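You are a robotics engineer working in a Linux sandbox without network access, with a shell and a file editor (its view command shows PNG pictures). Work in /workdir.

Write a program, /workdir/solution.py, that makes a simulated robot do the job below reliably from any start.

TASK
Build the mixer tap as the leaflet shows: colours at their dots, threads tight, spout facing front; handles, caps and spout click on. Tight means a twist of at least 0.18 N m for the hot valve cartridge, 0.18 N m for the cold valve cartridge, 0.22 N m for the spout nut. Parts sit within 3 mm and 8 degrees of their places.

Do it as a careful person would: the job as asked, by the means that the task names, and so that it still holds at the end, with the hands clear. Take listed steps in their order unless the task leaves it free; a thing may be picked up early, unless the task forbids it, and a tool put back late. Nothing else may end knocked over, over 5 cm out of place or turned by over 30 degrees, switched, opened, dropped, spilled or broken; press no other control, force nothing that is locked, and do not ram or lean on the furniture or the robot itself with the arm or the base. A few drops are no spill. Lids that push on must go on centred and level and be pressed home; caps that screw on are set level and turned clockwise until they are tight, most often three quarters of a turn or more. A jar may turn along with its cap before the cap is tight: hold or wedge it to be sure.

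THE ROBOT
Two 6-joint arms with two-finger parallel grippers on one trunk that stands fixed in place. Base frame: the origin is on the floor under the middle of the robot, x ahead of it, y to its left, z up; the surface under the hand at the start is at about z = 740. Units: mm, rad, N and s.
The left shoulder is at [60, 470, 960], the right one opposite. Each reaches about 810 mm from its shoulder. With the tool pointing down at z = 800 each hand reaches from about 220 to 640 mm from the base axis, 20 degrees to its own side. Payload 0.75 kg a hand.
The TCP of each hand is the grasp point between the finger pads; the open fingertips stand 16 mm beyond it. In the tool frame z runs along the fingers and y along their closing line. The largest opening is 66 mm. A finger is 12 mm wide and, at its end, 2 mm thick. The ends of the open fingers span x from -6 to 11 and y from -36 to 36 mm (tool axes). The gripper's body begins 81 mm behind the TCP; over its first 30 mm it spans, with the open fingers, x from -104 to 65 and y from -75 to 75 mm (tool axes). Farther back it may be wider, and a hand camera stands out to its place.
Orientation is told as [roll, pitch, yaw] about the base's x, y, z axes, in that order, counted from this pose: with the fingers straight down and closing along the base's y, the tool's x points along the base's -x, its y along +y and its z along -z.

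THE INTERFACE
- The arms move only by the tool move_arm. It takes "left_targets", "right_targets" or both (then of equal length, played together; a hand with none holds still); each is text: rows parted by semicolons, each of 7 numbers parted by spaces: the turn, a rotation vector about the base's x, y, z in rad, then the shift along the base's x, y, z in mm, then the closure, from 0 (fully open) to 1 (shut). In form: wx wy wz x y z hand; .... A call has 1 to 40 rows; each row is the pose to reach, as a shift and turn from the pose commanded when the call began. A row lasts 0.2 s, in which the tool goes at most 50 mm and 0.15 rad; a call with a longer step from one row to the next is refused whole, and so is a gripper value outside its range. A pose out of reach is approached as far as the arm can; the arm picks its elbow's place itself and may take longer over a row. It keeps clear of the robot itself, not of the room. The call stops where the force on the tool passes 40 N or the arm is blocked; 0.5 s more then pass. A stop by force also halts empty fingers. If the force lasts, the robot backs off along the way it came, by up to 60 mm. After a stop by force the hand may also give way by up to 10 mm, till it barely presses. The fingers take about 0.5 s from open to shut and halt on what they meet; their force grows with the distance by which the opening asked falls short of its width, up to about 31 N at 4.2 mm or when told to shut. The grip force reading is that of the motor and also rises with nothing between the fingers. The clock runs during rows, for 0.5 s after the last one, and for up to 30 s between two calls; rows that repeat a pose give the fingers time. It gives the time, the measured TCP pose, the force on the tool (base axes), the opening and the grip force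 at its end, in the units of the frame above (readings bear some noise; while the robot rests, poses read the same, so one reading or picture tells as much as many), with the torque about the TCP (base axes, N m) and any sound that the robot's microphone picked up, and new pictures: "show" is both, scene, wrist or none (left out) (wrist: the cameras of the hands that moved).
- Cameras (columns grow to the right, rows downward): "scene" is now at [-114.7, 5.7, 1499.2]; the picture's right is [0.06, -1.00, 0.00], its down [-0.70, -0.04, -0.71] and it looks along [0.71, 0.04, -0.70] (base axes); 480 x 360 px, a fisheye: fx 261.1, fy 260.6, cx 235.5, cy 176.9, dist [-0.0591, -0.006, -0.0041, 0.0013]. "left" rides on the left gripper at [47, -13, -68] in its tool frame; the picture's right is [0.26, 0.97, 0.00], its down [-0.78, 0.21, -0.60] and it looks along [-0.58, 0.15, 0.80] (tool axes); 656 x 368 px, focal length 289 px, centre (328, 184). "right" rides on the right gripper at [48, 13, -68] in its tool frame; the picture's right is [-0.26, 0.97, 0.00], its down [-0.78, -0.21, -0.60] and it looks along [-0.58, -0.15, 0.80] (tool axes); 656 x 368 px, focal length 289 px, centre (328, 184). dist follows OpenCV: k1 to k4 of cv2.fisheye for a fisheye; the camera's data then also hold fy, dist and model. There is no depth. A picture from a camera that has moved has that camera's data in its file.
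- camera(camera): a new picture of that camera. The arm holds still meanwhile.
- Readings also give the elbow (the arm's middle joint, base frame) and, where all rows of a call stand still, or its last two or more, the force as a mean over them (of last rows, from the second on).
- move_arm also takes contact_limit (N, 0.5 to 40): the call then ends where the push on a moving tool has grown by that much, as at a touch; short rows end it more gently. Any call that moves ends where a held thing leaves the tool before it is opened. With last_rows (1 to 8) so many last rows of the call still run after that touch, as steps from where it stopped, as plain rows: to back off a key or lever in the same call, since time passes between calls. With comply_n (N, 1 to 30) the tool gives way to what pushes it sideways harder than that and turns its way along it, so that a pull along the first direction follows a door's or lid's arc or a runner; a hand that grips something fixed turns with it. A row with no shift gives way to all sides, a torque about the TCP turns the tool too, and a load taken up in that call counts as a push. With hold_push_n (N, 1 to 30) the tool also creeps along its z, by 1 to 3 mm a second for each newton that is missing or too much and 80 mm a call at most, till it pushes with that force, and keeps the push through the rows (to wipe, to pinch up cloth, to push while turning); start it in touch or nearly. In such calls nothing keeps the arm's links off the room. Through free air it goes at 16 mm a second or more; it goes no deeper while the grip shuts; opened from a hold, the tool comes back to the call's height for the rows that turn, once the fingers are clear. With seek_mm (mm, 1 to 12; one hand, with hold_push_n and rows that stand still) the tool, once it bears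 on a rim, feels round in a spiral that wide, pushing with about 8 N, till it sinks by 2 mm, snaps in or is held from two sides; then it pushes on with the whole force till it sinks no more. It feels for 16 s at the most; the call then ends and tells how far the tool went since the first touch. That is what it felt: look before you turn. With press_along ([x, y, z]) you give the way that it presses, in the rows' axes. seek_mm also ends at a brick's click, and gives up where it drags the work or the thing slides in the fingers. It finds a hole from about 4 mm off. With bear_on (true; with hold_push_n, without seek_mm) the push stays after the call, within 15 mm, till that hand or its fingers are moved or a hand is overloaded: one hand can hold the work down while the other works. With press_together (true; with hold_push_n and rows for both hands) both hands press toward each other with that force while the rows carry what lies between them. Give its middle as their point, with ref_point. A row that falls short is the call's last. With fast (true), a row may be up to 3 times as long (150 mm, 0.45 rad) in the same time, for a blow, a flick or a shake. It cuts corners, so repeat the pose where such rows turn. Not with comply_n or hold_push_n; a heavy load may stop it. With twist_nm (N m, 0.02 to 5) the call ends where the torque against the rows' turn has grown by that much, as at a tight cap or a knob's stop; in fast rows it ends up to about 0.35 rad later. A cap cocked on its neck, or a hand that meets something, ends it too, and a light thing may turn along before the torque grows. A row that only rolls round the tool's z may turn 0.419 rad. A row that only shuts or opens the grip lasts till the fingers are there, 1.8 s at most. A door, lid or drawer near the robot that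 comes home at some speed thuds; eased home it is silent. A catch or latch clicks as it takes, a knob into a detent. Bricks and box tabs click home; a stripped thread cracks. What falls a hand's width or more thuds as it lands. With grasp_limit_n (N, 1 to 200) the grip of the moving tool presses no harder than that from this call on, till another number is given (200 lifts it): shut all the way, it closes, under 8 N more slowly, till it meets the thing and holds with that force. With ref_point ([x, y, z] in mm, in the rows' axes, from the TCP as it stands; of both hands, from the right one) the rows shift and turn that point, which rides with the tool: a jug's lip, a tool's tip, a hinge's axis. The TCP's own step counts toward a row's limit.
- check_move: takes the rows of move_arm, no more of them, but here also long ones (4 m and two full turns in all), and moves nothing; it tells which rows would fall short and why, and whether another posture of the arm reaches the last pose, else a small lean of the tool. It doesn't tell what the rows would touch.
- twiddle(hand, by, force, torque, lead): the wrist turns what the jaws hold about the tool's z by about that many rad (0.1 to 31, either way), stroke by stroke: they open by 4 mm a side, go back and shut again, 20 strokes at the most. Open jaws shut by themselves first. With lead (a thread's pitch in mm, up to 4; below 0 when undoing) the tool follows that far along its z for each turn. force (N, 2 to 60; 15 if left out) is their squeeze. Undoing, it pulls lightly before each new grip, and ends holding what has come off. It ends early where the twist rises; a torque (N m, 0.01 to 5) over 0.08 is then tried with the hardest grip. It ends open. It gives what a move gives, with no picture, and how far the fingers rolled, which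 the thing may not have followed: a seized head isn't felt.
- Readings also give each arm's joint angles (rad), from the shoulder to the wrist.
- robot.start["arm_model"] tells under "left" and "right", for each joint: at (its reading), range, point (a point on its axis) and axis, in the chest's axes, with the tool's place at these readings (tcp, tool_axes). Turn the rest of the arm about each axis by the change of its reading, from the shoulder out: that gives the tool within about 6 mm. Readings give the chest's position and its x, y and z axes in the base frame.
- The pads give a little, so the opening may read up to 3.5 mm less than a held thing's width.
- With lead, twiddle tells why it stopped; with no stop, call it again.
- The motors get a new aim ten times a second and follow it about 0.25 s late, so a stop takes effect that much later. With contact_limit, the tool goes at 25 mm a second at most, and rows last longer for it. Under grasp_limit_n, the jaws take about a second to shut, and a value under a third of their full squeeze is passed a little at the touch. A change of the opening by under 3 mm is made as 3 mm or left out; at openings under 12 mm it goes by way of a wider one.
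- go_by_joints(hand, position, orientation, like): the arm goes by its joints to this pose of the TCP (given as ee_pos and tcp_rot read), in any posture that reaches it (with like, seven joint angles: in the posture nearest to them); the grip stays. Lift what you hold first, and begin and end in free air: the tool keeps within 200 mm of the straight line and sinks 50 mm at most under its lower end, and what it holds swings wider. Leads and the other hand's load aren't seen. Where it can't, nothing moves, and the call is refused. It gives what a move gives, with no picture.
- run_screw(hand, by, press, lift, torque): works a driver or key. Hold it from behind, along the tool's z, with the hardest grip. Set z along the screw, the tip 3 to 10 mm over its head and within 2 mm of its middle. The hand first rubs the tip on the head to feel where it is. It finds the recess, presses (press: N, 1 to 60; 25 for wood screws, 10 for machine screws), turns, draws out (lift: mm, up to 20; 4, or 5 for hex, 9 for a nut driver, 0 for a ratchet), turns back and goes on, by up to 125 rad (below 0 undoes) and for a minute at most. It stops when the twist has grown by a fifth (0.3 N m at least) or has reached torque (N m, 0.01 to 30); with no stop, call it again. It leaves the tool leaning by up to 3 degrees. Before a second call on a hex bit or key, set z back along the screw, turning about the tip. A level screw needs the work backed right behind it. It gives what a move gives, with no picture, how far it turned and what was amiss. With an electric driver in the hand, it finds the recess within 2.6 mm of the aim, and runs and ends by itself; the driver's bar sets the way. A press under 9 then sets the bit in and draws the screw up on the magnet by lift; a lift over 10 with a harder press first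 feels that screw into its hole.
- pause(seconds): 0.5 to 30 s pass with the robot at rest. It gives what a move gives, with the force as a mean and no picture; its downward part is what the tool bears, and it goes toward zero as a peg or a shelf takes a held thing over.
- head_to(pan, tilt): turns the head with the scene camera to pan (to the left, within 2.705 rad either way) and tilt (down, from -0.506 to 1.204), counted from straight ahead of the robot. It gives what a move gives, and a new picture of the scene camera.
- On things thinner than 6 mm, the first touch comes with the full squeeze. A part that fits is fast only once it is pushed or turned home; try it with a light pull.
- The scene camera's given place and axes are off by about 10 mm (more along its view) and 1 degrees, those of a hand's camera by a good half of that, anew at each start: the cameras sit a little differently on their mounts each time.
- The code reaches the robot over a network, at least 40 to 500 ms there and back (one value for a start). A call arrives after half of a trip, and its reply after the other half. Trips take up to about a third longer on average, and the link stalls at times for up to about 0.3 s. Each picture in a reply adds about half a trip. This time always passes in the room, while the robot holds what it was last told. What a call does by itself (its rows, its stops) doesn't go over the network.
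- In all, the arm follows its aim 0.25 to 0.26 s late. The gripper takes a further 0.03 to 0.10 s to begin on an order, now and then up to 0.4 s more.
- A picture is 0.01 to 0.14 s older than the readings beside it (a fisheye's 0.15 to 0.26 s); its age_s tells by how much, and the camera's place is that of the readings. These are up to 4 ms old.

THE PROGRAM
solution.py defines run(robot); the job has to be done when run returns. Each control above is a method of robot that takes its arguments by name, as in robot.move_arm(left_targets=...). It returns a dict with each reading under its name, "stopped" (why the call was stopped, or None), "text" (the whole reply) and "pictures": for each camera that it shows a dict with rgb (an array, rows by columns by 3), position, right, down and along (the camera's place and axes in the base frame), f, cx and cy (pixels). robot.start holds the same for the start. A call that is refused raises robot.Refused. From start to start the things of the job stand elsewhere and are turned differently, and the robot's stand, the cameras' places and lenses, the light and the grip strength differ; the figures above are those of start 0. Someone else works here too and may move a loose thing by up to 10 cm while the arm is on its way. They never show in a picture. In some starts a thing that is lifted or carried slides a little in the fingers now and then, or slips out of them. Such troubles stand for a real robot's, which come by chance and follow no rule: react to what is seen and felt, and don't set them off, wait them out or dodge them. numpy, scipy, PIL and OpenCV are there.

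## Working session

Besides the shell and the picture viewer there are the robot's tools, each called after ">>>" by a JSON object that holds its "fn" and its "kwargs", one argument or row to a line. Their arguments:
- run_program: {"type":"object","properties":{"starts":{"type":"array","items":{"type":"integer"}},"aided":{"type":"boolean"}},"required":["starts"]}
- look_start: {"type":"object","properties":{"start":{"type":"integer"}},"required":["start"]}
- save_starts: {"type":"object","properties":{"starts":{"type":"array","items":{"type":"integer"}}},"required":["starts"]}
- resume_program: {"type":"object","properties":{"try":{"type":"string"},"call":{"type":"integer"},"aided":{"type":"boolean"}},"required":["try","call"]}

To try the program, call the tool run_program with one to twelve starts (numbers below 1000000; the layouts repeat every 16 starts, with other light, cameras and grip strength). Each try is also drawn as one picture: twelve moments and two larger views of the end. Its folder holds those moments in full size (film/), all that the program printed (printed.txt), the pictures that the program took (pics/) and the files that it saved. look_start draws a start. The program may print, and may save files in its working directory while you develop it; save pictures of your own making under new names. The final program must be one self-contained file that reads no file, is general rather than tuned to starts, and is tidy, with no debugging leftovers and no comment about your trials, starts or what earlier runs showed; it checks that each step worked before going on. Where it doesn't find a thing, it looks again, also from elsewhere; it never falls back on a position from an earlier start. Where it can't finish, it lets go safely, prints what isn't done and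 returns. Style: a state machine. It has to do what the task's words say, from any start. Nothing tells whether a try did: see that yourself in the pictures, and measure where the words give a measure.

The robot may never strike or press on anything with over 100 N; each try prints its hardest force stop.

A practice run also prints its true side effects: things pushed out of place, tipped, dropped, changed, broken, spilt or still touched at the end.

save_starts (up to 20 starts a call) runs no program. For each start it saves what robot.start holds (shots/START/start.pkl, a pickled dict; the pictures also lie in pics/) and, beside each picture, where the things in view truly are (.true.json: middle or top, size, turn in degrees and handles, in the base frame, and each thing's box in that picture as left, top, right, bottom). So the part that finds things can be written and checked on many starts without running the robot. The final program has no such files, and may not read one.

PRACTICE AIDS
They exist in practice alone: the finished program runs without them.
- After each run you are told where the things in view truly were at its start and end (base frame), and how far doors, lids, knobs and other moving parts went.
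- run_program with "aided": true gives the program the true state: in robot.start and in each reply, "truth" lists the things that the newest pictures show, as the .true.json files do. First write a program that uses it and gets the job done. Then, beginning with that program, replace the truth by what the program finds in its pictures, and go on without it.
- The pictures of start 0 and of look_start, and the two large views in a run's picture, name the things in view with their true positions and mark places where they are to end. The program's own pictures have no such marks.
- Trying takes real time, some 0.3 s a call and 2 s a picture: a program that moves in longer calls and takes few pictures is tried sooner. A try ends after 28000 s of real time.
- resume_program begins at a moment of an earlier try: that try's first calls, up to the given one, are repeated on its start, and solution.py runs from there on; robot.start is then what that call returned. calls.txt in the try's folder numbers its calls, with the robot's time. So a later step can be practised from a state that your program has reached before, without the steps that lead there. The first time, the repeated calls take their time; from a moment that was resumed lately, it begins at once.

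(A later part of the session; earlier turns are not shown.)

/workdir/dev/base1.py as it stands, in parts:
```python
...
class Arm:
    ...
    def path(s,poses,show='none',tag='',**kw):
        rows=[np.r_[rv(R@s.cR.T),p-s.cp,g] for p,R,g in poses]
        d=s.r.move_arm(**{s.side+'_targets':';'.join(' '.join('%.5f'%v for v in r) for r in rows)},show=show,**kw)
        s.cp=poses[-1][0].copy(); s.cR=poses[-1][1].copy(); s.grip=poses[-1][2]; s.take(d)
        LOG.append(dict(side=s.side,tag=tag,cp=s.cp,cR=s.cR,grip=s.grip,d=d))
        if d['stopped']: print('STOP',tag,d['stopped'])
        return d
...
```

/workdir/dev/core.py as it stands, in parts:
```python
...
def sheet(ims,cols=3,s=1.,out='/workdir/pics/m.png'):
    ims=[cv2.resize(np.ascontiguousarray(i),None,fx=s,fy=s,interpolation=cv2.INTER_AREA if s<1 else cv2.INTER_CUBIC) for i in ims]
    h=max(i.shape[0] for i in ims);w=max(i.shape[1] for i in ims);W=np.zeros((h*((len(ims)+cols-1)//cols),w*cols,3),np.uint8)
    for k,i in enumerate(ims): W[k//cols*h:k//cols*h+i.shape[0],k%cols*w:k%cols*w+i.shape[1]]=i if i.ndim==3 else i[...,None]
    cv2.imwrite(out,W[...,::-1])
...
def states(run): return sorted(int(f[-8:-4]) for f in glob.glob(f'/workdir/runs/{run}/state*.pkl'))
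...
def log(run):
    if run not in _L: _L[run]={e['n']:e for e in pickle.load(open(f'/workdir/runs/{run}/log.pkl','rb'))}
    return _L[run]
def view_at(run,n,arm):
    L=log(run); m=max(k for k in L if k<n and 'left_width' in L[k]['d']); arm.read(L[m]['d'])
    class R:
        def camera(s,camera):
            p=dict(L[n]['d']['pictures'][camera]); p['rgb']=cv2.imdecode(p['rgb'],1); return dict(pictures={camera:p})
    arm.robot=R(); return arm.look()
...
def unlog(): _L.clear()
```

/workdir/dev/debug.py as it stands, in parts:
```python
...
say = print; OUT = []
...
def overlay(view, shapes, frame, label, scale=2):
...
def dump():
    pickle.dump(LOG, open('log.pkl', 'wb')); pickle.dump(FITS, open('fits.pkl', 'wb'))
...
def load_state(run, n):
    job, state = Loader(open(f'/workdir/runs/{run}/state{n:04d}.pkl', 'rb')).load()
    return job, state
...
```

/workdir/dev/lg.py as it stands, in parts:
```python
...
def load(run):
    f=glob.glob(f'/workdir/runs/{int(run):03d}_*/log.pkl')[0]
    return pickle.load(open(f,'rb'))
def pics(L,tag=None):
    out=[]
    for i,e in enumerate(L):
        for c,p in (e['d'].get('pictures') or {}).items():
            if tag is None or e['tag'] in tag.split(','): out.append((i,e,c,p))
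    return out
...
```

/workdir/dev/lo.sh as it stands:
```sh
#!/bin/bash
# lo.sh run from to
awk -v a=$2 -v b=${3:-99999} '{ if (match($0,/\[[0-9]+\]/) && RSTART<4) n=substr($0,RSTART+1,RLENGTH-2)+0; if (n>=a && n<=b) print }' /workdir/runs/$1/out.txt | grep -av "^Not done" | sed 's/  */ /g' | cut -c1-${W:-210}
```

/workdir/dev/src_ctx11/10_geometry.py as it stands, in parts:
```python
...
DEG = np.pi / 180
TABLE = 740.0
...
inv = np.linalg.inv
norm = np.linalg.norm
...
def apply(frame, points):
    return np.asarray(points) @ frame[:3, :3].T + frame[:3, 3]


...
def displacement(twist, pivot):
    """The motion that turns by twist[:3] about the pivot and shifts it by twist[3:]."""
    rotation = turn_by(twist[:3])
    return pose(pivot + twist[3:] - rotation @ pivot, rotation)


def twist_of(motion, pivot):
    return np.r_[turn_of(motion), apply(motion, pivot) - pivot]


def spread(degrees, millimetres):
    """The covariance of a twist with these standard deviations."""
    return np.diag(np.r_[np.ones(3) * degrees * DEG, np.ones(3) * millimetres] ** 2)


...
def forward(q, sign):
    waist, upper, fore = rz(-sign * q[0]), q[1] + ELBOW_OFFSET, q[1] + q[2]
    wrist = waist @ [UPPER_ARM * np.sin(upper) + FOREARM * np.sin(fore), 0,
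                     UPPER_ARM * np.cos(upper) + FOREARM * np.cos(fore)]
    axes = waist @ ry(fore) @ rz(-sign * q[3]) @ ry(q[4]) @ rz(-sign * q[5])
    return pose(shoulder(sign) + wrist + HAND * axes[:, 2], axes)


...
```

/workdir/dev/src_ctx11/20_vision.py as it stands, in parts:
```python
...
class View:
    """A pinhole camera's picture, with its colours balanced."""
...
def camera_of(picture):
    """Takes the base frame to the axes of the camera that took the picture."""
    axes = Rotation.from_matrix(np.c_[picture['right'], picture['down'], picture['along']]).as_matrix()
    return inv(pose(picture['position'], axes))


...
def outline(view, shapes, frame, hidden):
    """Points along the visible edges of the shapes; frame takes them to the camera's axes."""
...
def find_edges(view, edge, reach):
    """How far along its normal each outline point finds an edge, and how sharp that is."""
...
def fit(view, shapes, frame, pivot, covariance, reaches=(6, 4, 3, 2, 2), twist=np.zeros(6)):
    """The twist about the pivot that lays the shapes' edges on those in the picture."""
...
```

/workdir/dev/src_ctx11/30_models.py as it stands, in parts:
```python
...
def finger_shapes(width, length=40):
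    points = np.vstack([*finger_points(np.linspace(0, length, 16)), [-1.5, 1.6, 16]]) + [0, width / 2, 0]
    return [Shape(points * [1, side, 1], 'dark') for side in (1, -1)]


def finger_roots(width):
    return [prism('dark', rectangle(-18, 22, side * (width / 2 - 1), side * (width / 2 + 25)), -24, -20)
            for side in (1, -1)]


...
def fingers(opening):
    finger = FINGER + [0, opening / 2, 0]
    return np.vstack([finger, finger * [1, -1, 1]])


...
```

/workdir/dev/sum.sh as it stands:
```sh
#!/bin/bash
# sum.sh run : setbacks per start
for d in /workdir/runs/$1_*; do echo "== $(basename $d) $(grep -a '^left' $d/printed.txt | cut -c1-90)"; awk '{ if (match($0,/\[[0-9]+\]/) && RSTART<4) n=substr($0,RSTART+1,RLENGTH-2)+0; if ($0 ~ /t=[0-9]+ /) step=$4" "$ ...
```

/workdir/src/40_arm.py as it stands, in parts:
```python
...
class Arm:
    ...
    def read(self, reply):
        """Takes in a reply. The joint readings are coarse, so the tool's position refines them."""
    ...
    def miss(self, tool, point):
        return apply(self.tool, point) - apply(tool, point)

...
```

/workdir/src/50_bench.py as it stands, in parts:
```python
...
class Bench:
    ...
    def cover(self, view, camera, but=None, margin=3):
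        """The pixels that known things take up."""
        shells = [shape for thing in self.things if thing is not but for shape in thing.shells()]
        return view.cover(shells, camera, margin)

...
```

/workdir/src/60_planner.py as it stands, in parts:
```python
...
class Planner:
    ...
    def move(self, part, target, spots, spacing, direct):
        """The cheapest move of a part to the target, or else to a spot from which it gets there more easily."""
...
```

>>> {"fn": "run_program", "kwargs": {
  "starts": [109,111,120,121,122,123,124,125,126,127,128,129],
  "aided": true
}}

```text
start 109: the program ran to its end; ended at 2077 s after 1092 calls; force stops 0; side effects: none; picture: runs/078_start109/film.png
truly, at the start (base frame, mm): valve seal middle [505.0, -176.0, 743.0], turned -157.0 degrees; chrome shroud middle [365.0, 98.0, 759.0], turned -44.0 degrees; valve seal middle [305.0, -213.0, 743.0], turned 99.0 degrees; chrome shroud middle [474.0, -280.0, 759.0], turned 16.0 degrees; nylon gland ring middle [648.0, 129.0, 743.0], turned 132.0 degrees; spout nut middle [663.0, -112.0, 750.0], turned -142.0 degrees; swan neck spout middle [589.0, -310.0, 835.0], turned -90.0 degrees; hot valve cartridge middle [472.0, 369.0, 753.0], turned -176.0 degrees; cold valve cartridge middle [427.0, 195.0, 753.0], turned 95.0 degrees; hot cross handle middle [598.0, 405.0, 755.0], turned -8.0 degrees; cold cross handle middle [355.0, -95.0, 755.0], turned 118.0 degrees; hot index cap middle [517.0, 240.0, 746.0], turned -15.0 degrees; cold index cap middle [681.0, -241.0, 746.0], turned 48.0 degrees
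truly, at the end (base frame, mm): chrome shroud middle [541.0, 76.0, 801.0], turned 28.0 degrees; chrome shroud middle [539.0, -76.0, 801.0], turned -28.0 degrees; nylon gland ring middle [540.0, 0.0, 801.0], turned 112.0 degrees; spout nut middle [540.0, 0.0, 798.0], turned 170.0 degrees; swan neck spout middle [501.0, -1.0, 865.0], turned -89.0 degrees; hot cross handle middle [540.0, 76.0, 841.0], turned -90.0 degrees; cold cross handle middle [540.0, -76.0, 841.0], turned -179.0 degrees; hot index cap middle [540.0, 76.0, 856.0], turned 26.0 degrees; cold index cap middle [540.0, -76.0, 856.0], turned 77.0 degrees
left [] clock 2077
real 1654 cpu 69 calls 1092

start 111: the program ran to its end; ended at 1942 s after 929 calls; force stops 0; side effects: none; picture: runs/078_start111/film.png
truly, at the start (base frame, mm): valve seal middle [378.0, 36.0, 743.0], turned 108.0 degrees; chrome shroud middle [298.0, 95.0, 759.0], turned 149.0 degrees; valve seal middle [301.0, -34.0, 743.0], turned 15.0 degrees; chrome shroud middle [391.0, -33.0, 759.0], turned -132.0 degrees; nylon gland ring middle [570.0, -210.0, 743.0], turned 58.0 degrees; spout nut middle [585.0, -118.0, 750.0], turned -178.0 degrees; swan neck spout middle [539.0, -310.0, 835.0], turned -90.0 degrees; hot valve cartridge middle [307.0, 247.0, 753.0], turned -75.0 degrees; cold valve cartridge middle [574.0, 36.0, 753.0], turned -152.0 degrees; hot cross handle middle [611.0, 196.0, 755.0], turned 134.0 degrees; cold cross handle middle [322.0, -141.0, 755.0], turned 75.0 degrees; hot index cap middle [599.0, 276.0, 746.0], turned -13.0 degrees; cold index cap middle [637.0, -227.0, 746.0], turned -115.0 degrees
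truly, at the end (base frame, mm): chrome shroud middle [490.0, 77.0, 801.0], turned 83.0 degrees; chrome shroud middle [490.0, -76.0, 801.0], turned -143.0 degrees; spout nut middle [490.0, 0.0, 798.0], turned 171.0 degrees; swan neck spout middle [451.0, -1.0, 865.0], turned -89.0 degrees; hot cross handle middle [490.0, 76.0, 841.0], turned 89.0 degrees; cold cross handle middle [490.0, -76.0, 841.0], turned 0.0 degrees; hot index cap middle [490.0, 76.0, 856.0], turned -44.0 degrees; cold index cap middle [490.0, -76.0, 856.0], turned -37.0 degrees
left [] clock 1942
real 1501 cpu 81 calls 929

start 120: the program ran to its end; ended at 1441 s after 776 calls; force stops 0; side effects: none; picture: runs/078_start120/film.png
truly, at the start (base frame, mm): valve seal middle [584.0, 195.0, 743.0], turned -36.0 degrees; chrome shroud middle [242.0, 140.0, 759.0], turned 46.0 degrees; valve seal middle [430.0, -160.0, 743.0], turned 127.0 degrees; chrome shroud middle [298.0, -33.0, 759.0], turned -75.0 degrees; spout nut middle [558.0, 4.0, 750.0], turned -60.0 degrees; swan neck spout middle [489.0, -210.0, 835.0], turned -90.0 degrees; hot valve cartridge middle [323.0, 76.0, 753.0], turned 6.0 degrees; cold valve cartridge middle [579.0, 116.0, 753.0], turned -58.0 degrees; hot cross handle middle [391.0, 322.0, 755.0], turned 90.0 degrees; cold cross handle middle [442.0, -322.0, 755.0], turned 47.0 degrees; cold index cap middle [357.0, 234.0, 746.0], turned 159.0 degrees; leaflet middle [729.0, 127.0, 873.0], turned -89.0 degrees
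truly, at the end (base frame, mm): chrome shroud middle [440.0, 24.0, 801.0], turned 177.0 degrees; chrome shroud middle [440.0, 175.0, 801.0], turned -33.0 degrees; spout nut middle [440.0, 100.0, 798.0], turned 13.0 degrees; swan neck spout middle [401.0, 99.0, 865.0], turned -88.0 degrees; hot cross handle middle [440.0, 176.0, 841.0], turned 90.0 degrees; cold cross handle middle [440.0, 24.0, 841.0], turned 0.0 degrees; cold index cap middle [440.0, 24.0, 856.0], turned 100.0 degrees
left [] clock 1441
real 1324 cpu 74 calls 776

start 121: the program ran to its end; ended at 1587 s after 859 calls; force stops 0; side effects: none; picture: runs/078_start121/film.png
truly, at the start (base frame, mm): valve seal middle [295.0, 57.0, 743.0], turned -19.0 degrees; chrome shroud middle [626.0, -31.0, 759.0], turned -50.0 degrees; valve seal middle [635.0, 113.0, 743.0], turned 175.0 degrees; chrome shroud middle [499.0, -105.0, 759.0], turned -11.0 degrees; nylon gland ring middle [326.0, -7.0, 743.0], turned 14.0 degrees; spout nut middle [572.0, 158.0, 750.0], turned -62.0 degrees; swan neck spout middle [539.0, -210.0, 835.0], turned -90.0 degrees; hot valve cartridge middle [392.0, 56.0, 753.0], turned -130.0 degrees; hot cross handle middle [411.0, 365.0, 755.0], turned 150.0 degrees; cold cross handle middle [369.0, -135.0, 755.0], turned 55.0 degrees; hot index cap middle [333.0, 341.0, 746.0], turned -170.0 degrees
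truly, at the end (base frame, mm): chrome shroud middle [490.0, 24.0, 801.0], turned -11.0 degrees; chrome shroud middle [491.0, 176.0, 801.0], turned 59.0 degrees; spout nut middle [490.0, 100.0, 798.0], turned -83.0 degrees; swan neck spout middle [451.0, 99.0, 865.0], turned -89.0 degrees; hot cross handle middle [490.0, 176.0, 841.0], turned 90.0 degrees; cold cross handle middle [490.0, 24.0, 841.0], turned -89.0 degrees; cold index cap middle [490.0, 24.0, 856.0], turned -132.0 degrees
left [] clock 1587
real 1366 cpu 70 calls 859

start 122: the program ran to its end; ended at 1669 s after 814 calls; force stops 0; side effects: none; picture: runs/078_start122/film.png
truly, at the start (base frame, mm): valve seal middle [620.0, 137.0, 743.0], turned -10.0 degrees; chrome shroud middle [605.0, 361.0, 759.0], turned 114.0 degrees; valve seal middle [527.0, 192.0, 743.0], turned 78.0 degrees; chrome shroud middle [514.0, -117.0, 759.0], turned -17.0 degrees; nylon gland ring middle [588.0, -25.0, 743.0], turned 145.0 degrees; spout nut middle [412.0, -265.0, 750.0], turned -78.0 degrees; swan neck spout middle [489.0, -210.0, 835.0], turned -90.0 degrees; hot valve cartridge middle [589.0, 84.0, 753.0], turned 106.0 degrees; cold valve cartridge middle [563.0, 489.0, 753.0], turned -47.0 degrees; hot cross handle middle [296.0, 258.0, 755.0], turned -56.0 degrees; cold cross handle middle [290.0, -123.0, 755.0], turned 117.0 degrees; cold index cap middle [303.0, 147.0, 746.0], turned -46.0 degrees
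truly, at the end (base frame, mm): chrome shroud middle [440.0, 176.0, 801.0], turned 83.0 degrees; chrome shroud middle [441.0, 24.0, 801.0], turned 51.0 degrees; spout nut middle [440.0, 100.0, 798.0], turned -108.0 degrees; swan neck spout middle [401.0, 99.0, 865.0], turned -89.0 degrees; hot cross handle middle [440.0, 176.0, 841.0], turned -90.0 degrees; cold cross handle middle [440.0, 24.0, 841.0], turned -90.0 degrees; cold index cap middle [440.0, 24.0, 856.0], turned 44.0 degrees
left [] clock 1669
real 1438 cpu 74 calls 814

start 123: the program ran to its end; ended at 1626 s after 889 calls; force stops 0; side effects: none; picture: runs/078_start123/film.png
truly, at the start (base frame, mm): valve seal middle [418.0, 287.0, 743.0], turned -85.0 degrees; chrome shroud middle [289.0, 288.0, 759.0], turned 179.0 degrees; valve seal middle [621.0, 132.0, 743.0], turned 121.0 degrees; chrome shroud middle [484.0, -155.0, 759.0], turned -178.0 degrees; nylon gland ring middle [412.0, -154.0, 743.0], turned 154.0 degrees; spout nut middle [379.0, -7.0, 750.0], turned -56.0 degrees; swan neck spout middle [539.0, -260.0, 835.0], turned -90.0 degrees; hot valve cartridge middle [355.0, 169.0, 753.0], turned -87.0 degrees; cold valve cartridge middle [471.0, 453.0, 754.0], turned -43.0 degrees; hot cross handle middle [613.0, 244.0, 755.0], turned 75.0 degrees; cold cross handle middle [311.0, -103.0, 755.0], turned 58.0 degrees; hot index cap middle [384.0, 76.0, 746.0], turned -176.0 degrees
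truly, at the end (base frame, mm): chrome shroud middle [491.0, 126.0, 801.0], turned 80.0 degrees; chrome shroud middle [490.0, -26.0, 801.0], turned -117.0 degrees; spout nut middle [490.0, 50.0, 798.0], turned -74.0 degrees; swan neck spout middle [451.0, 49.0, 865.0], turned -88.0 degrees; hot cross handle middle [490.0, 126.0, 841.0], turned 90.0 degrees; cold cross handle middle [490.0, -26.0, 841.0], turned -89.0 degrees; hot index cap middle [490.0, 126.0, 856.0], turned 174.0 degrees; cold index cap middle [490.0, -26.0, 856.0], turned -144.0 degrees
left [] clock 1626
real 1386 cpu 69 calls 889

start 124: the program ran to its end; ended at 1918 s after 952 calls; force stops 0; side effects: none; picture: runs/078_start124/film.png
truly, at the start (base frame, mm): chrome shroud middle [300.0, 157.0, 759.0], turned -144.0 degrees; chrome shroud middle [337.0, -252.0, 759.0], turned 60.0 degrees; nylon gland ring middle [631.0, 63.0, 743.0], turned -85.0 degrees; spout nut middle [644.0, -70.0, 750.0], turned -36.0 degrees; swan neck spout middle [539.0, -260.0, 835.0], turned -90.0 degrees; hot valve cartridge middle [409.0, 181.0, 753.0], turned 144.0 degrees; cold valve cartridge middle [645.0, 319.0, 753.0], turned 150.0 degrees; hot cross handle middle [392.0, 361.0, 755.0], turned 72.0 degrees; cold cross handle middle [356.0, -62.0, 755.0], turned -60.0 degrees; hot index cap middle [672.0, 260.0, 746.0], turned -119.0 degrees; cold index cap middle [421.0, 71.0, 746.0], turned -4.0 degrees
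truly, at the end (base frame, mm): chrome shroud middle [491.0, 125.0, 801.0], turned 146.0 degrees; chrome shroud middle [490.0, -26.0, 801.0], turned -133.0 degrees; spout nut middle [490.0, 50.0, 798.0], turned -57.0 degrees; swan neck spout middle [451.0, 49.0, 865.0], turned -88.0 degrees; hot cross handle middle [490.0, 126.0, 841.0], turned -90.0 degrees; cold cross handle middle [490.0, -26.0, 841.0], turned 0.0 degrees; cold index cap middle [490.0, -26.0, 856.0], turned -55.0 degrees
left [] clock 1918
real 1524 cpu 82 calls 952

start 125: the program ran to its end; ended at 2372 s after 1108 calls; force stops 0; side effects: none; picture: runs/078_start125/film.png
truly, at the start (base frame, mm): valve seal middle [505.0, -177.0, 743.0], turned -157.0 degrees; chrome shroud middle [365.0, 97.0, 759.0], turned -44.0 degrees; chrome shroud middle [474.0, -281.0, 759.0], turned 16.0 degrees; nylon gland ring middle [648.0, 129.0, 743.0], turned 132.0 degrees; spout nut middle [663.0, -112.0, 750.0], turned -142.0 degrees; swan neck spout middle [589.0, -310.0, 835.0], turned -90.0 degrees; hot valve cartridge middle [472.0, 368.0, 753.0], turned -177.0 degrees; cold valve cartridge middle [427.0, 195.0, 753.0], turned 94.0 degrees; hot cross handle middle [598.0, 405.0, 755.0], turned -8.0 degrees; cold cross handle middle [355.0, -95.0, 755.0], turned 118.0 degrees; hot index cap middle [517.0, 240.0, 746.0], turned -15.0 degrees; cold index cap middle [681.0, -242.0, 746.0], turned 48.0 degrees
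truly, at the end (base frame, mm): chrome shroud middle [540.0, 76.0, 801.0], turned -94.0 degrees; chrome shroud middle [540.0, -75.0, 801.0], turned 113.0 degrees; nylon gland ring middle [540.0, 0.0, 801.0], turned 140.0 degrees; spout nut middle [540.0, 0.0, 798.0], turned 161.0 degrees; swan neck spout middle [501.0, -1.0, 865.0], turned -88.0 degrees; hot cross handle middle [540.0, 76.0, 841.0], turned 0.0 degrees; cold cross handle middle [540.0, -76.0, 841.0], turned 180.0 degrees; hot index cap middle [540.0, 76.0, 856.0], turned -92.0 degrees; cold index cap middle [540.0, -76.0, 856.0], turned 160.0 degrees
left [] clock 2372
real 1696 cpu 70 calls 1108

start 126: the program ran to its end; ended at 1499 s after 834 calls; force stops 0; side effects: none; picture: runs/078_start126/film.png
truly, at the start (base frame, mm): valve seal middle [400.0, 0.0, 743.0], turned 89.0 degrees; chrome shroud middle [610.0, -65.0, 759.0], turned -65.0 degrees; valve seal middle [570.0, -323.0, 743.0], turned 57.0 degrees; chrome shroud middle [579.0, -237.0, 759.0], turned -39.0 degrees; nylon gland ring middle [488.0, 150.0, 743.0], turned 107.0 degrees; spout nut middle [307.0, -151.0, 750.0], turned -124.0 degrees; swan neck spout middle [539.0, -460.0, 835.0], turned -90.0 degrees; hot valve cartridge middle [294.0, 51.0, 753.0], turned 46.0 degrees; cold valve cartridge middle [586.0, 15.0, 753.0], turned 168.0 degrees; hot cross handle middle [356.0, 258.0, 755.0], turned -152.0 degrees; cold cross handle middle [283.0, -244.0, 755.0], turned -36.0 degrees; hot index cap middle [366.0, -182.0, 746.0], turned 108.0 degrees; cold index cap middle [472.0, -392.0, 746.0], turned 178.0 degrees
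truly, at the end (base frame, mm): chrome shroud middle [491.0, -226.0, 801.0], turned -155.0 degrees; chrome shroud middle [491.0, -73.0, 801.0], turned -37.0 degrees; spout nut middle [490.0, -150.0, 798.0], turned -167.0 degrees; swan neck spout middle [451.0, -151.0, 865.0], turned -89.0 degrees; hot cross handle middle [490.0, -74.0, 841.0], turned -180.0 degrees; cold cross handle middle [490.0, -226.0, 841.0], turned 0.0 degrees
left [] clock 1499
real 1310 cpu 79 calls 834

start 127: the program ran to its end; ended at 1779 s after 975 calls; force stops 0; side effects: none; picture: runs/078_start127/film.png
truly, at the start (base frame, mm): valve seal middle [378.0, 36.0, 743.0], turned 108.0 degrees; chrome shroud middle [298.0, 95.0, 759.0], turned 149.0 degrees; valve seal middle [301.0, -34.0, 743.0], turned 15.0 degrees; chrome shroud middle [391.0, -33.0, 759.0], turned -132.0 degrees; nylon gland ring middle [570.0, -210.0, 743.0], turned 58.0 degrees; spout nut middle [585.0, -118.0, 750.0], turned -178.0 degrees; swan neck spout middle [539.0, -310.0, 835.0], turned -90.0 degrees; hot valve cartridge middle [307.0, 247.0, 753.0], turned -75.0 degrees; cold valve cartridge middle [574.0, 36.0, 753.0], turned -152.0 degrees; hot cross handle middle [611.0, 196.0, 755.0], turned 134.0 degrees; cold cross handle middle [322.0, -141.0, 755.0], turned 75.0 degrees; hot index cap middle [599.0, 276.0, 746.0], turned -13.0 degrees; cold index cap middle [637.0, -227.0, 746.0], turned -115.0 degrees
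truly, at the end (base frame, mm): chrome shroud middle [490.0, 75.0, 801.0], turned 119.0 degrees; chrome shroud middle [491.0, -76.0, 801.0], turned -143.0 degrees; spout nut middle [490.0, 0.0, 798.0], turned 173.0 degrees; swan neck spout middle [451.0, 0.0, 865.0], turned -90.0 degrees; hot cross handle middle [490.0, 76.0, 841.0], turned 89.0 degrees; cold cross handle middle [490.0, -76.0, 841.0], turned 0.0 degrees; hot index cap middle [490.0, 76.0, 856.0], turned -44.0 degrees; cold index cap middle [490.0, -76.0, 856.0], turned -78.0 degrees
left [] clock 1778
real 1478 cpu 82 calls 975

start 128: the program ran to its end; ended at 509 s after 186 calls; force stops 3, the hardest at 57 N; side effects: none; picture: runs/078_start128/film.png
truly, at the start (base frame, mm): valve seal middle [314.0, 230.0, 743.0], turned -159.0 degrees; chrome shroud middle [598.0, 248.0, 759.0], turned -87.0 degrees; valve seal middle [335.0, 144.0, 743.0], turned 151.0 degrees; chrome shroud middle [291.0, -142.0, 759.0], turned -52.0 degrees; nylon gland ring middle [474.0, 325.0, 743.0], turned 135.0 degrees; spout nut middle [617.0, -309.0, 750.0], turned -172.0 degrees; swan neck spout middle [539.0, -210.0, 835.0], turned -90.0 degrees; hot valve cartridge middle [645.0, 377.0, 753.0], turned 123.0 degrees; cold valve cartridge middle [414.0, 149.0, 757.0], turned 141.0 degrees; hot cross handle middle [644.0, 101.0, 755.0], turned -165.0 degrees; cold cross handle middle [334.0, -47.0, 755.0], turned 126.0 degrees; hot index cap middle [459.0, 435.0, 746.0], turned 106.0 degrees; cold index cap middle [370.0, 92.0, 746.0], turned -59.0 degrees
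truly, at the end (base frame, mm): valve seal middle [314.0, 230.0, 743.0], turned -159.0 degrees; chrome shroud middle [598.0, 248.0, 759.0], turned -87.0 degrees; valve seal middle [287.0, 89.0, 743.0], turned 146.0 degrees; chrome shroud middle [291.0, -142.0, 759.0], turned -52.0 degrees; spout nut middle [617.0, -309.0, 750.0], turned -172.0 degrees; swan neck spout middle [539.0, -210.0, 835.0], turned -90.0 degrees; hot valve cartridge middle [645.0, 377.0, 753.0], turned 123.0 degrees; cold valve cartridge middle [414.0, 149.0, 757.0], turned 141.0 degrees; hot cross handle middle [644.0, 101.0, 755.0], turned -165.0 degrees; cold cross handle middle [334.0, -47.0, 755.0], turned 126.0 degrees
left ['seal', 'seal', 'red cartridge', 'blue cartridge', 'gland ring', 'nut', 'shroud', 'shroud', 'red handle', 'blue handle', 'red cap', 'blue cap', 'spout'] clock 509
real 436 cpu 51 calls 186

start 129: the program ran to its end; ended at 1493 s after 820 calls; force stops 0; side effects: none; picture: runs/078_start129/film.png
truly, at the start (base frame, mm): valve seal middle [601.0, -165.0, 743.0], turned 35.0 degrees; chrome shroud middle [371.0, -180.0, 759.0], turned 60.0 degrees; valve seal middle [345.0, -57.0, 743.0], turned -18.0 degrees; chrome shroud middle [626.0, -240.0, 759.0], turned -161.0 degrees; nylon gland ring middle [337.0, -379.0, 743.0], turned 126.0 degrees; spout nut middle [496.0, -343.0, 750.0], turned -104.0 degrees; swan neck spout middle [539.0, -460.0, 835.0], turned -90.0 degrees; hot valve cartridge middle [324.0, 174.0, 753.0], turned 149.0 degrees; cold valve cartridge middle [263.0, 84.0, 753.0], turned -32.0 degrees; hot cross handle middle [435.0, 252.0, 755.0], turned 9.0 degrees; cold cross handle middle [602.0, -363.0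, 755.0], turned 38.0 degrees; cold index cap middle [669.0, -352.0, 746.0], turned 79.0 degrees
truly, at the end (base frame, mm): chrome shroud middle [490.0, -74.0, 801.0], turned -20.0 degrees; chrome shroud middle [491.0, -226.0, 801.0], turned -109.0 degrees; spout nut middle [490.0, -150.0, 798.0], turned -109.0 degrees; swan neck spout middle [451.0, -151.0, 865.0], turned -89.0 degrees; hot cross handle middle [490.0, -74.0, 841.0], turned -90.0 degrees; cold cross handle middle [490.0, -226.0, 841.0], turned 0.0 degrees; hot index cap middle [490.0, -74.0, 856.0], turned -84.0 degrees
left [] clock 1493
real 1292 cpu 75 calls 820
```

```bash
cd /workdir && N=8 dev/sum.sh 078; W=230 dev/lo.sh 078_start128 0 140 | head -120
```

```text
== 078_start109 left [] clock 2077
 278 (blue cartridge) CARRY: the left arm was stopped: stopped in row 4 (left hand): the held thing left the tool
 880 (shroud ) [880] ~~ heard: thud
 880 (shroud ) CARRY: the right arm was stopped: stopped in row 11 (right hand): the held thing left the tool
== 078_start111 left [] clock 1942
 686 (shroud ) FETCH: the shroud is not where it was
 841 (red cap) INSERT: the left hand did not get to its place
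== 078_start120 left [] clock 1441
== 078_start121 left [] clock 1587
 253 (blue cartridge) INSERT: the blue cartridge does not go in
 661 (shroud ) INSERT: the shroud does not go in
== 078_start122 left [] clock 1669
== 078_start123 left [] clock 1626
== 078_start124 left [] clock 1918
 100 (red cartridge) FETCH: the left arm was stopped: stopped in row 4 (left hand): the held thing left the tool
 286 (blue cartridge) INSERT: the blue cartridge does not go in
   x3
== 078_start125 left [] clock 2372
 101 (seal ) FETCH: the right arm was stopped: stopped in row 4 (right hand): the held thing left the tool
 137 (red cartridge) FETCH: the red cartridge is not where it was
 334 (blue cartridge) INSERT: the blue cartridge does not go in
   x2
== 078_start126 left [] clock 1499
== 078_start127 left [] clock 1778
 798 (red handle) FETCH: the red handle is not where it was
== 078_start128 left ['seal', 'seal', 'red cartridge', 'blue cartridge', 'gland ring', 'nut', 'shroud', 's
 46 (seal ) FETCH: the left hand did not get to its place
   x4
 84 (seal ) RECOVER: the left arm was stopped: stopped in row 1 (left hand): the force on the tool passed its limit at 42 N (the readings ar
 93 (seal ) FETCH: the left hand did not get to its place
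   x2
 108 (seal ) RECOVER: the left arm was stopped: stopped in row 1 (left hand): the force on the tool passed its limit at 44 N (the readings a
 117 (seal ) FETCH: the left hand did not get to its place
   x6
== 078_start129 left [] clock 1493
[0] t=0 BEGIN seal
 [3] fit add_fixture 0.86 180 r[ 0. 0. -0.7] t[7.9 0.3 0. ]
 [3] fit add_fixture 0.88 65 r[ 0. -0. -0.1] t[-1.6 4.2 0. ]
 [3] fit add_fixture 0.79 26 r[ 0. -0. -0.7] t[-2.3 -4.8 -0. ]
 [7] fit see_body 0.86 338 r[ 0.9 -3.4 4.8] t[11. 2. -3.8]
 [9] fit see_body 0.99 425 r[-0.2 -0.2 -0.1] t[-0.5 1.7 0.1]
 [11] fit see_body 0.97 361 r[-0. 0. -0.1] t[-0.6 -1.9 0.3]
 [16] fit see_body 0.97 350 r[2.3 1.8 0.2] t[-16.3 4.4 2. ]
 [18] fit see_body 0.93 340 r[0.2 0.5 0.2] t[-0.3 1.8 1.5]
 [20] fit see_body 0.95 402 r[-0.3 -0. -0.1] t[ 1.3 -1. -0.7]
 [22] fit see_body 0.00 0 r[0. 0. 0.] t[0. 0. 0.]
 [22] fit see_part 0.80 35 r[ 0. 0. -0.3] t[-0.9 0. -0.2]
 [22] found [] 0.2
[22] t=51 SURVEY seal
 [26] fit see_body 1.00 69 r[ 0.2 -0.2 -0. ] t[-7.4 1.7 -1.8]
 [26] fit see_part 0.69 66 r[ 0. -0. -0.5] t[-0.4 1.1 0.4]
 [26] found [('red cartridge', [653.0, 382.0, 753.0]), ('red cap', [470.0, 435.0, 745.0]), ('gland ring', [484.0, 325.0, 744.0])] 2.0
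 [28] fit see_body 1.00 34 r[-0. -0.1 0.1] t[ 1.1 -0.5 0.1]
 [28] found [('shroud', [608.0, 249.0, 766.0])] 1.2
 [30] fit see_body 0.91 288 r[-0.2 -0. -0. ] t[ 0.3 -3.8 -0.1]
 [30] fit see_part 0.57 49 r[ 0. -0. -0.3] t[ 1.2 -0.4 0.1]
 [30] found [('blue cartridge', [415.0, 153.0, 753.0]), ('blue cap', [378.0, 93.0, 745.0]), ('seal', [323.0, 231.0, 744.0])] 1.7
 [32] fit see_body 0.99 264 r[0. 0. 0.1] t[ 0.2 0.2 -0.4]
 [32] fit see_part 0.86 36 r[-0. -0. -0.6] t[-0.2 -1.7 0. ]
 [32] found [('seal', [344.0, 144.0, 744.0])] 0.0
 [34] fit see_body 0.00 0 r[0. 0. 0.] t[0. 0. 0.]
 [34] found [('red handle', [657.0, 99.0, 760.0])] 1.0
 [36] fit see_body 0.99 237 r[-0.1 -0. -0.2] t[ 2.4 -1.9 -0.7]
 [36] fit see_part 0.85 40 r[ 0. 0. -0.1] t[-0.6 1.7 -0.1]
 [36] found [('blue handle', [341.0, -47.0, 759.0])] 0.8
 [38] fit see_body 0.99 80 r[-0.1 0. -0.1] t[ 0.7 -1.2 -0. ]
 [38] found [('shroud', [297.0, -141.0, 766.0])] 0.2
 [42] fit see_body 0.00 0 r[0. 0. 0.] t[0. 0. 0.]
 [42] fit see_part 0.92 102 r[0. 0. 0.7] t[0.9 3.2 0.3]
 [42] found [('nut', [620.0, -311.0, 753.0])] 0.2
[42] t=106 CHOOSE seal
 plan left 0.5 at [344. 144. 744.] pick h-50 l-10 put h9 l-10 to [500. 174. 790.] cpu 10.1
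[42] t=106 FETCH seal
 [46] fit see_body 0.88 165 r[0. 0.1 0.3] t[-0.9 2.5 -0.5]
 [46] fit see_part 1.00 50 r[-0. -0. -0.] t[ 0. 0.2 -0.1]
FETCH: the left hand did not get to its place
[50] t=138 RECOVER seal
[52] t=142 SURVEY seal
 [56] fit see_body 0.98 219 r[ 0.1 0.1 -0. ] t[ 0. 0. -0.7]
 [56] fit see_part 0.81 38 r[-0. -0. -0.5] t[ 0.1 -4.6 0.1]
 [56] found [('seal', [295.0, 90.0, 744.0])] 0.0
[56] t=160 CHOOSE seal
 plan left 0.5 at [295. 90. 744.] pick h-30 l-0 put h-31 l0 to [500. 174. 790.] cpu 3.2
[56] t=160 FETCH seal
 [58] fit see_body 0.95 145 r[ 0. -0. 0.] t[0.3 0.3 0.1]
 [58] fit see_part 1.00 49 r[ 0. -0. 0.] t[ 0.1 0.3 -0.1]
FETCH: the left hand did not get to its place
[62] t=171 RECOVER seal
[64] t=175 SURVEY seal
[66] t=184 CHOOSE seal
 plan left 0.5 at [295. 91. 744.] pick h-10 l-0 put h-11 l0 to [500. 174. 790.] cpu 1.9
[66] t=184 FETCH seal
 [69] fit see_body 0.89 102 r[-0. 0. 0.] t[-0. 0.2 -0.4]
 [69] fit see_part 1.00 49 r[-0. -0. 0.] t[-0. 0.4 -0.1]
FETCH: the left hand did not get to its place
[73] t=202 RECOVER seal
[75] t=206 SURVEY seal
[77] t=216 CHOOSE seal
 plan left 0.5 at [323. 231. 744.] pick h-70 l-10 put h9 l-10 to [500. 174. 790.] cpu 1.6
[77] t=216 FETCH seal
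 [79] fit see_body 0.78 45 r[-0.1 0. -0.1] t[-0.3 -1.2 0.1]
 [79] fit see_part 1.00 50 r[-0. -0. -0.] t[ 0.5 1.4 -0.3]
FETCH: the left hand did not get to its place
[83] t=231 RECOVER seal
 [84] ~~ stopped in row 1 (left hand): the force on the tool passed its limit at 42 N (the readings are from after the stop); the commanded pose is now the measured one
RECOVER: the left arm was stopped: stopped in row 1 (left hand): the force on the tool passed its limit at 42 N (the readings are from after the stop); the commanded pose is now the measured one
[84] t=232 RECOVER seal
[88] t=237 SURVEY seal
[90] t=246 CHOOSE seal
 plan left 0.6 at [295. 91. 744.] pick h10 l-0 put h9 l0 to [500. 174. 790.] cpu 1.8
[90] t=246 FETCH seal
 [93] fit see_body 0.88 84 r[0. 0.1 0.2] t[-0.4 1.7 -0.8]
 [93] fit see_part 1.00 49 r[ 0. -0.1 0. ] t[ 0.2 0. -0.3]
FETCH: the left hand did not get to its place
[97] t=263 RECOVER seal
[99] t=267 SURVEY seal
[101] t=277 CHOOSE seal
 plan left 0.6 at [324. 232. 744.] pick h-90 l-10 put h-91 l-10 to [500. 174. 790.] cpu 1.9
[101] t=277 FETCH seal
 [103] fit see_body 0.62 68 r[ 0. -0. 0.] t[0.5 0.3 0. ]
 [103] fit see_part 1.00 49 r[-0. 0. 0.] t[-0.1 -1.1 0. ]
FETCH: the left hand did not get to its place
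[107] t=293 RECOVER seal
 [108] ~~ stopped in row 1 (left hand): the force on the tool passed its limit at 44 N (the readings are from after the stop); the commanded pose is now the measured one
RECOVER: the left arm was stopped: stopped in row 1 (left hand): the force on the tool passed its limit at 44 N (the readings are from after the stop); the commanded pose is now the measured one
[108] t=293 RECOVER seal
[112] t=299 SURVEY seal
[114] t=308 CHOOSE seal
 plan left 0.6 at [295. 91. 744.] pick h-130 l10 put h-51 l10 to [500. 174. 790.] cpu 1.9
[114] t=308 FETCH seal
 [117] fit see_body 1.00 16 r[-0. 0. -0.2] t[-0.8 -1.4 0.1]
 [117] fit see_part 1.00 48 r[-0. -0. -0.] t[ 0. -1.7 -0.2]
FETCH: the left hand did not get to its place
[121] t=325 RECOVER seal
[123] t=329 SURVEY seal
[126] t=340 CHOOSE seal
 plan left 0.7 at [295. 89. 744.] pick h30 l-10 put h29 l-10 to [500. 174. 790.] cpu 2.1
[126] t=340 FETCH seal
 [129] fit see_body 0.84 32 r[-0.1 0.1 0.1] t[-0.6 0.6 -0.7]
 [129] fit see_part 1.00 49 r[-0. -0. -0.] t[-0.2 1.7 -0.1]
FETCH: the left hand did not get to its place
[133] t=357 RECOVER seal
[135] t=361 SURVEY seal
[137] t=371 CHOOSE seal
 plan left 0.7 at [324. 231. 744.] pick h170 l10 put h-51 l10 to [500. 174. 790.] cpu 2.0
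[137] t=371 FETCH seal
 [140] fit see_body 0.00 0 r[0. 0. 0.] t[0. 0. 0.]
 [140] fit see_part 1.00 48 r[-0. 0. 0.] t[-2. -0.9 0.1]
FETCH: the left hand did not get to its place
```

```bash
cd /workdir && cat > dev/t120.py <<'E'
exec(open('/workdir/dev/core.py').read())
def show(run,s,ns):
    L=log(run); job,st=load_state(run,s); arm=job.arm; side=arm.side; pick=job.move.pick; point=apply(inv(pick),job.move.thing.middle)
    say(run,'errors',arm.errors[:6]/DEG,arm.errors[6:9],arm.errors[9:12]/DEG,arm.errors[12:15],arm.errors[15:18]/DEG,arm.errors[18:])
    s0=load_state(run,min(states(run)))[0]
    for a in job.arms: say(a.side,'lens',inv(a.eye)[:3,3])
    for n in ns:
        d=L[n]['d']
        if side+'_width' in d:
            arm.read(d); say(n,L[n]['name'],'miss',arm.miss(pick,point).round(1),'tips',round(apply(arm.tool,fingers(arm.width))[:,2].min()-TABLE,1),'ee',d[side+'_ee_pos'],'F',d[side+'_wrist_force'],'w',arm.width)
show('078_start128',62,range(57,64)); show('078_start128',83,range(78,86)); 
k=[k for k in states('077_start117') if load_state('077_start117',k)[1]=='recover']; say(k); show('077_start117',k[0],range(k[0]-6,k[0]+2))
run='078_start128'; ims=[]
for n in (6,7,58):
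    job,st=load_state(run,62); arm=job.arms[0]; 
    if log(run)[n]['name']=='camera':
        view=view_at(run,n,arm); view.hidden[:]=False; ims.append(overlay(view,finger_shapes(arm.width),arm.eye,str(n),1))
sheet(ims,2,1.)
E
python3 dev/t120.py
```

```text
078_start128 errors [-0.12 -0.16 -0.32  2.73  2.67 -4.62] [19.04  6.54  3.35] [0.05 0.1  0.03] [ 1.05 -1.5  -0.83] [-0.07 -0.05 -0.05] [-0.29 -0.31  0.53]
left lens [ 55.94 -13.45 -68.55]
right lens [ 46.28  13.43 -62.19]
57 move_arm miss [ 0.4 -1.6 52.8] tips 54.0 ee [290.4, 78.8, 803.2] F [0.8, -2.4, 1.8] w 40.0
59 move_arm miss [ 1.1 -1.4 13.7] tips 14.9 ee [290.4, 78.9, 764.1] F [2.0, -1.5, 1.9] w 40.0
60 move_arm miss [-0.2  1.1  4.3] tips 5.5 ee [289.2, 81.2, 754.6] F [-4.3, 6.0, 4.7] w 39.9
61 move_arm miss [0.2 0.4 4.3] tips 5.4 ee [289.5, 80.6, 754.7] F [-6.9, 11.5, 13.4] w 39.2
62 move_arm miss [0.2 0.4 4.3] tips 5.4 ee [289.5, 80.4, 754.6] F [-7.0, 15.3, 19.8] w 38.9
63 move_arm miss [3.  4.2 4.4] tips 5.3 ee [292.4, 84.2, 754.7] F [-6.5, 19.9, 24.7] w 50.7
078_start128 errors [-0.09 -0.13 -0.27  2.73  2.63 -4.59] [19.39  6.69  3.91] [0.06 0.09 0.02] [ 1.13 -1.57 -0.77] [0.09 0.01 0.08] [0.02 0.57 0.18]
left lens [ 55.94 -13.45 -68.55]
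right lens [ 46.28  13.43 -62.19]
78 move_arm miss [ 4.6 -6.6 48.9] tips 50.1 ee [322.1, 210.2, 798.7] F [1.9, -0.3, 2.3] w 39.8
80 move_arm miss [ 1.3 -0.8 11.4] tips 12.6 ee [318.1, 215.5, 761.3] F [1.2, -2.2, 2.2] w 39.8
81 move_arm miss [-0.   1.5  4.8] tips 6.0 ee [316.7, 217.5, 754.5] F [-3.9, 3.9, 3.7] w 39.6
82 move_arm miss [0.4 1.6 4.7] tips 5.9 ee [317.1, 217.5, 754.3] F [-6.8, 5.8, 16.5] w 39.2
83 move_arm miss [0.4 1.5 4.4] tips 5.6 ee [317.0, 217.5, 754.2] F [-12.1, 9.2, 27.8] w 39.2
84 move_arm miss [-3.8 -0.4  5.1] tips 6.1 ee [313.1, 215.9, 754.6] F [2.8, -0.9, 6.5] w 45.6
85 move_arm miss [-1.3  0.8  5.2] tips 6.4 ee [315.5, 216.9, 754.8] F [-1.1, 0.4, 1.0] w 59.6
[70, 82, 94]
077_start117 errors [-0.68  0.01  0.15  1.02 -2.12  0.02] [-3.04 -5.92 -0.06] [ 0.02 -0.18 -0.  ] [ 0.03 -0.19  0.08] [ 0.03 -0.08  0.02] [ 0.08 -0.15 -0.07]
left lens [ 44.91 -16.32 -70.3 ]
right lens [ 51.95  15.48 -64.67]
64 move_arm miss [-187.2  -98.9   44.5] tips 42.3 ee [377.2, -59.6, 800.5] F [4.5, -8.7, -3.1] w 28.8
65 move_arm miss [-19.6   1.8  47. ] tips 48.3 ee [542.2, 37.0, 802.7] F [1.9, -2.5, 2.6] w 39.8
67 move_arm miss [-0.  -0.5 13.4] tips 14.7 ee [561.5, 34.5, 769.1] F [-9.3, 9.4, 1.0] w 39.8
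68 move_arm miss [ 0.3 -0.4  4.7] tips 6.0 ee [561.8, 34.7, 760.4] F [-1.2, 1.2, 1.7] w 39.8
69 move_arm miss [ 1.2 -1.   4.1] tips 5.3 ee [562.7, 34.1, 759.7] F [-5.7, 6.2, 5.3] w 39.8
70 move_arm miss [ 1.8 -1.4  3.6] tips 4.8 ee [563.2, 33.7, 759.2] F [-7.2, 8.6, 7.5] w 39.9
71 move_arm miss [ 1.5 -1.   3. ] tips 4.1 ee [562.9, 34.0, 758.6] F [-5.7, 5.9, 0.5] w 53.8
```

View /workdir/pics/m.png

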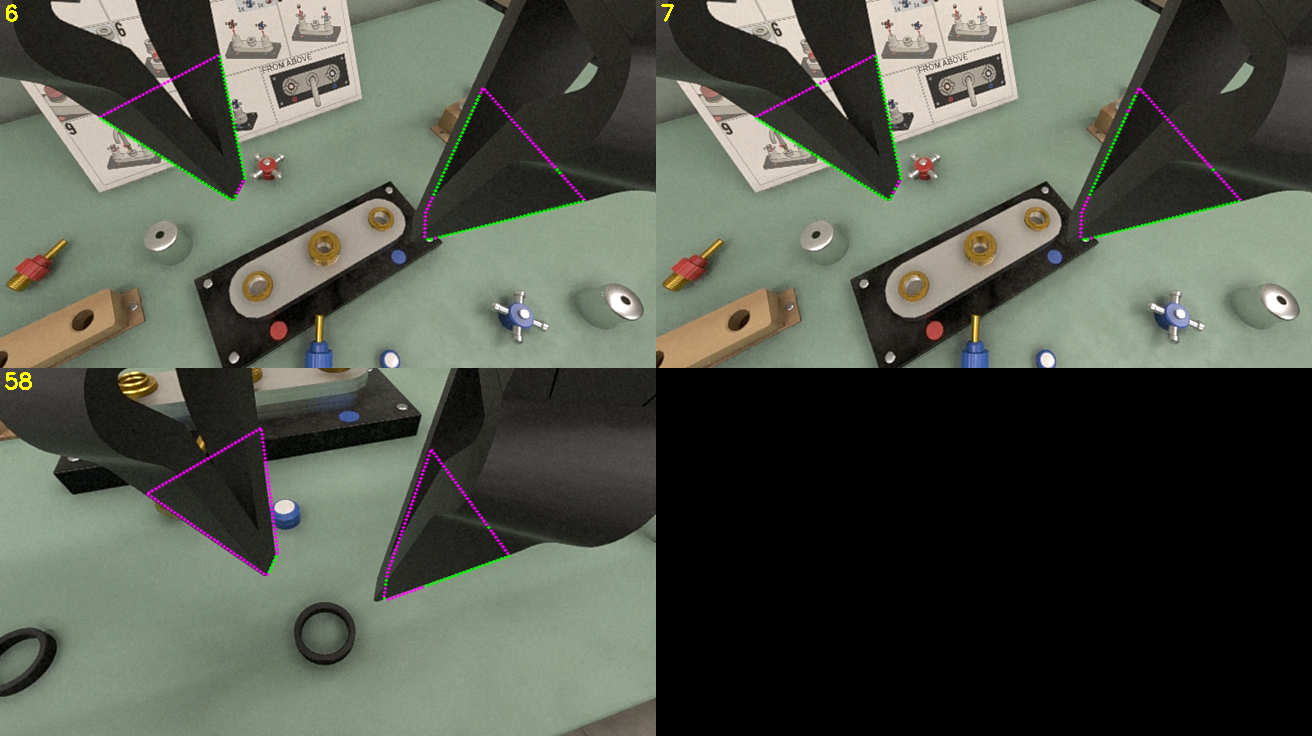

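```bash
cd /workdir && cat > dev/t121.py <<'E'
# harvest finger pictures
exec(open('/workdir/dev/core.py').read())
out=[]
for d in sorted(sum([glob.glob(f'/workdir/runs/{p}*') for p in sys.argv[2:]],[]))[int(sys.argv[1])::2]:
    run=os.path.basename(d); L=log(run); S=states(run); job,st=load_state(run,S[0])
    for arm in job.arms:
        side=arm.side; pics=[]; w=66; closure=0; last=None
        for n in sorted(L):
            e=L[n]
            if side+'_width' in e['d']: w=e['d'][side+'_width']; last=e['d']
            if side+'_targets' in e['kw']: closure=float(e['kw'][side+'_targets'].split()[-1])
            if e['name']=='camera' and e['kw']['camera']==side and closure<.99:
                p=e['d']['pictures'][side]
                if not pics: arm.read(last); given=camera_of(p)@forward(arm.q,arm.sign)
                pics.append((n,w,p['rgb'],p['f'],p['cx'],p['cy']))
        narrow=[p for p in pics if p[1]<60]
        out.append(dict(run=run,side=side,given=given,eye=arm.eye,gain=arm.gain,first=pics[:4],later=narrow[::max(1,len(narrow)//6)][:6]+pics[5:20:4]))
    unlog()
pickle.dump(out,open(f'/tmp/fing{sys.argv[1]}.pkl','wb'))
E
(timeout 570 python3 dev/t121.py 0 053 059 061 062 071 077 078 & timeout 570 python3 dev/t121.py 1 053 059 061 062 071 077 078; wait); ls -la /tmp/fing*
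cat > dev/t122.py <<'E'
exec(open('/workdir/dev/core.py').read())
hand=np.zeros(3)
def mk(p,gain): v=View(cv2.imdecode(p[2],1)*gain,p[3],[p[4]-.5,p[5]-.5]); v.w=p[1]; return v
def one(v,eye,twist,reaches,cov=spread(.4,6)):
    v.hidden=v.cover(finger_roots(v.w),eye@displacement(twist,hand),2); return fit(v,finger_shapes(v.w),eye,hand,cov,reaches,twist)
def contrast(v,eye):
    v.hidden=v.cover(finger_roots(v.w),eye,2); e=outline(v,finger_shapes(v.w),eye,v.hidden)
    if e is None: return 0
    o,s=find_edges(v,e,2); return np.mean(np.minimum(s,25)*(abs(o)<1.2))
def joint(V,eye,twist,stages):
    P=inv(spread(.4,6))
    for reach in stages:
        M=[one(v,eye,twist,(reach,)) for v in V]
        twist=np.linalg.solve(sum(m.information-P for m in M)+P,sum(m.information@m.twist for m in M))
    return twist
if __name__=='__main__':
    D=pickle.load(open(f'/tmp/fing{sys.argv[1]}.pkl','rb'))
    for s in D:
        V=[mk(p,s['gain']) for p in s['later']]; t0=twist_of(inv(s['given'])@s['eye'],hand)
        T=[joint(V,s['given'],t0,st) for st in ((4,3,2,2),(20,14,10,8,6,4,3,2,2))]
        C=[np.mean([contrast(v,s['given']@displacement(t,hand)) for v in V]) for t in T]; t=T[int(np.argmax(C))]; s['true']=t
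        c0=np.mean([contrast(v,s['eye']) for v in V]); err=(t0-t)
        s['err']=err
        if norm(err[3:])>1.3 or max(C)<12: say(s['run'],s['side'],'true',t[3:].round(1),'err',err[3:].round(1),(err[:3]/DEG).round(1),'contrast',round(c0,1),np.round(C,1),flush=True)
    E=np.array([s['err'] for s in D]); say(np.percentile(abs(E[:,3:]),[50,90,99],axis=0),np.std([s['true'][3:] for s in D],0),np.mean([s['true'][3:] for s in D],0),np.std([s['true'][:3]/DEG for s in D],0))
    pickle.dump(D,open(f'/tmp/fing{sys.argv[1]}.pkl','wb'))
E
(timeout 400 python3 dev/t122.py 0 & timeout 400 python3 dev/t122.py 1; wait)
```

```text
-rw-r--r-- 1 agent agent 318676240 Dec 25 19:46 /tmp/fing0.pkl
-rw-r--r-- 1 agent agent 320081857 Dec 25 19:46 /tmp/fing1.pkl
062_start91 left true [-3.7  7.5 13. ] err [  4.8  -7.8 -12.6] [ 0.6 -0.3 -2.5] contrast 0.7 [2.1 3.7]
062_start91 right true [-0.7  2.5  3.1] err [ 1.3 -2.  -3.3] [ 0.5 -0.6 -0.1] contrast 0.5 [21.2 21.2]
[[0.02 0.03 0.05]
 [0.05 0.07 0.14]
 [0.11 0.1  0.2 ]] [4.06 3.37 5.03] [ 0.49 -0.07  0.3 ] [0.3  0.31 0.29]
078_start128 left true [-9.5  3.7  8.2] err [ 2.1 -2.7 -6.2] [ 0.1  0.2 -1.4] contrast 7.6 [23.3 23.3]
[[0.03 0.03 0.06]
 [0.07 0.08 0.16]
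 [2.68 3.8  7.52]] [4.73 3.69 5.85] [ 1.07  1.26 -1.09] [0.35 0.33 0.44]
```

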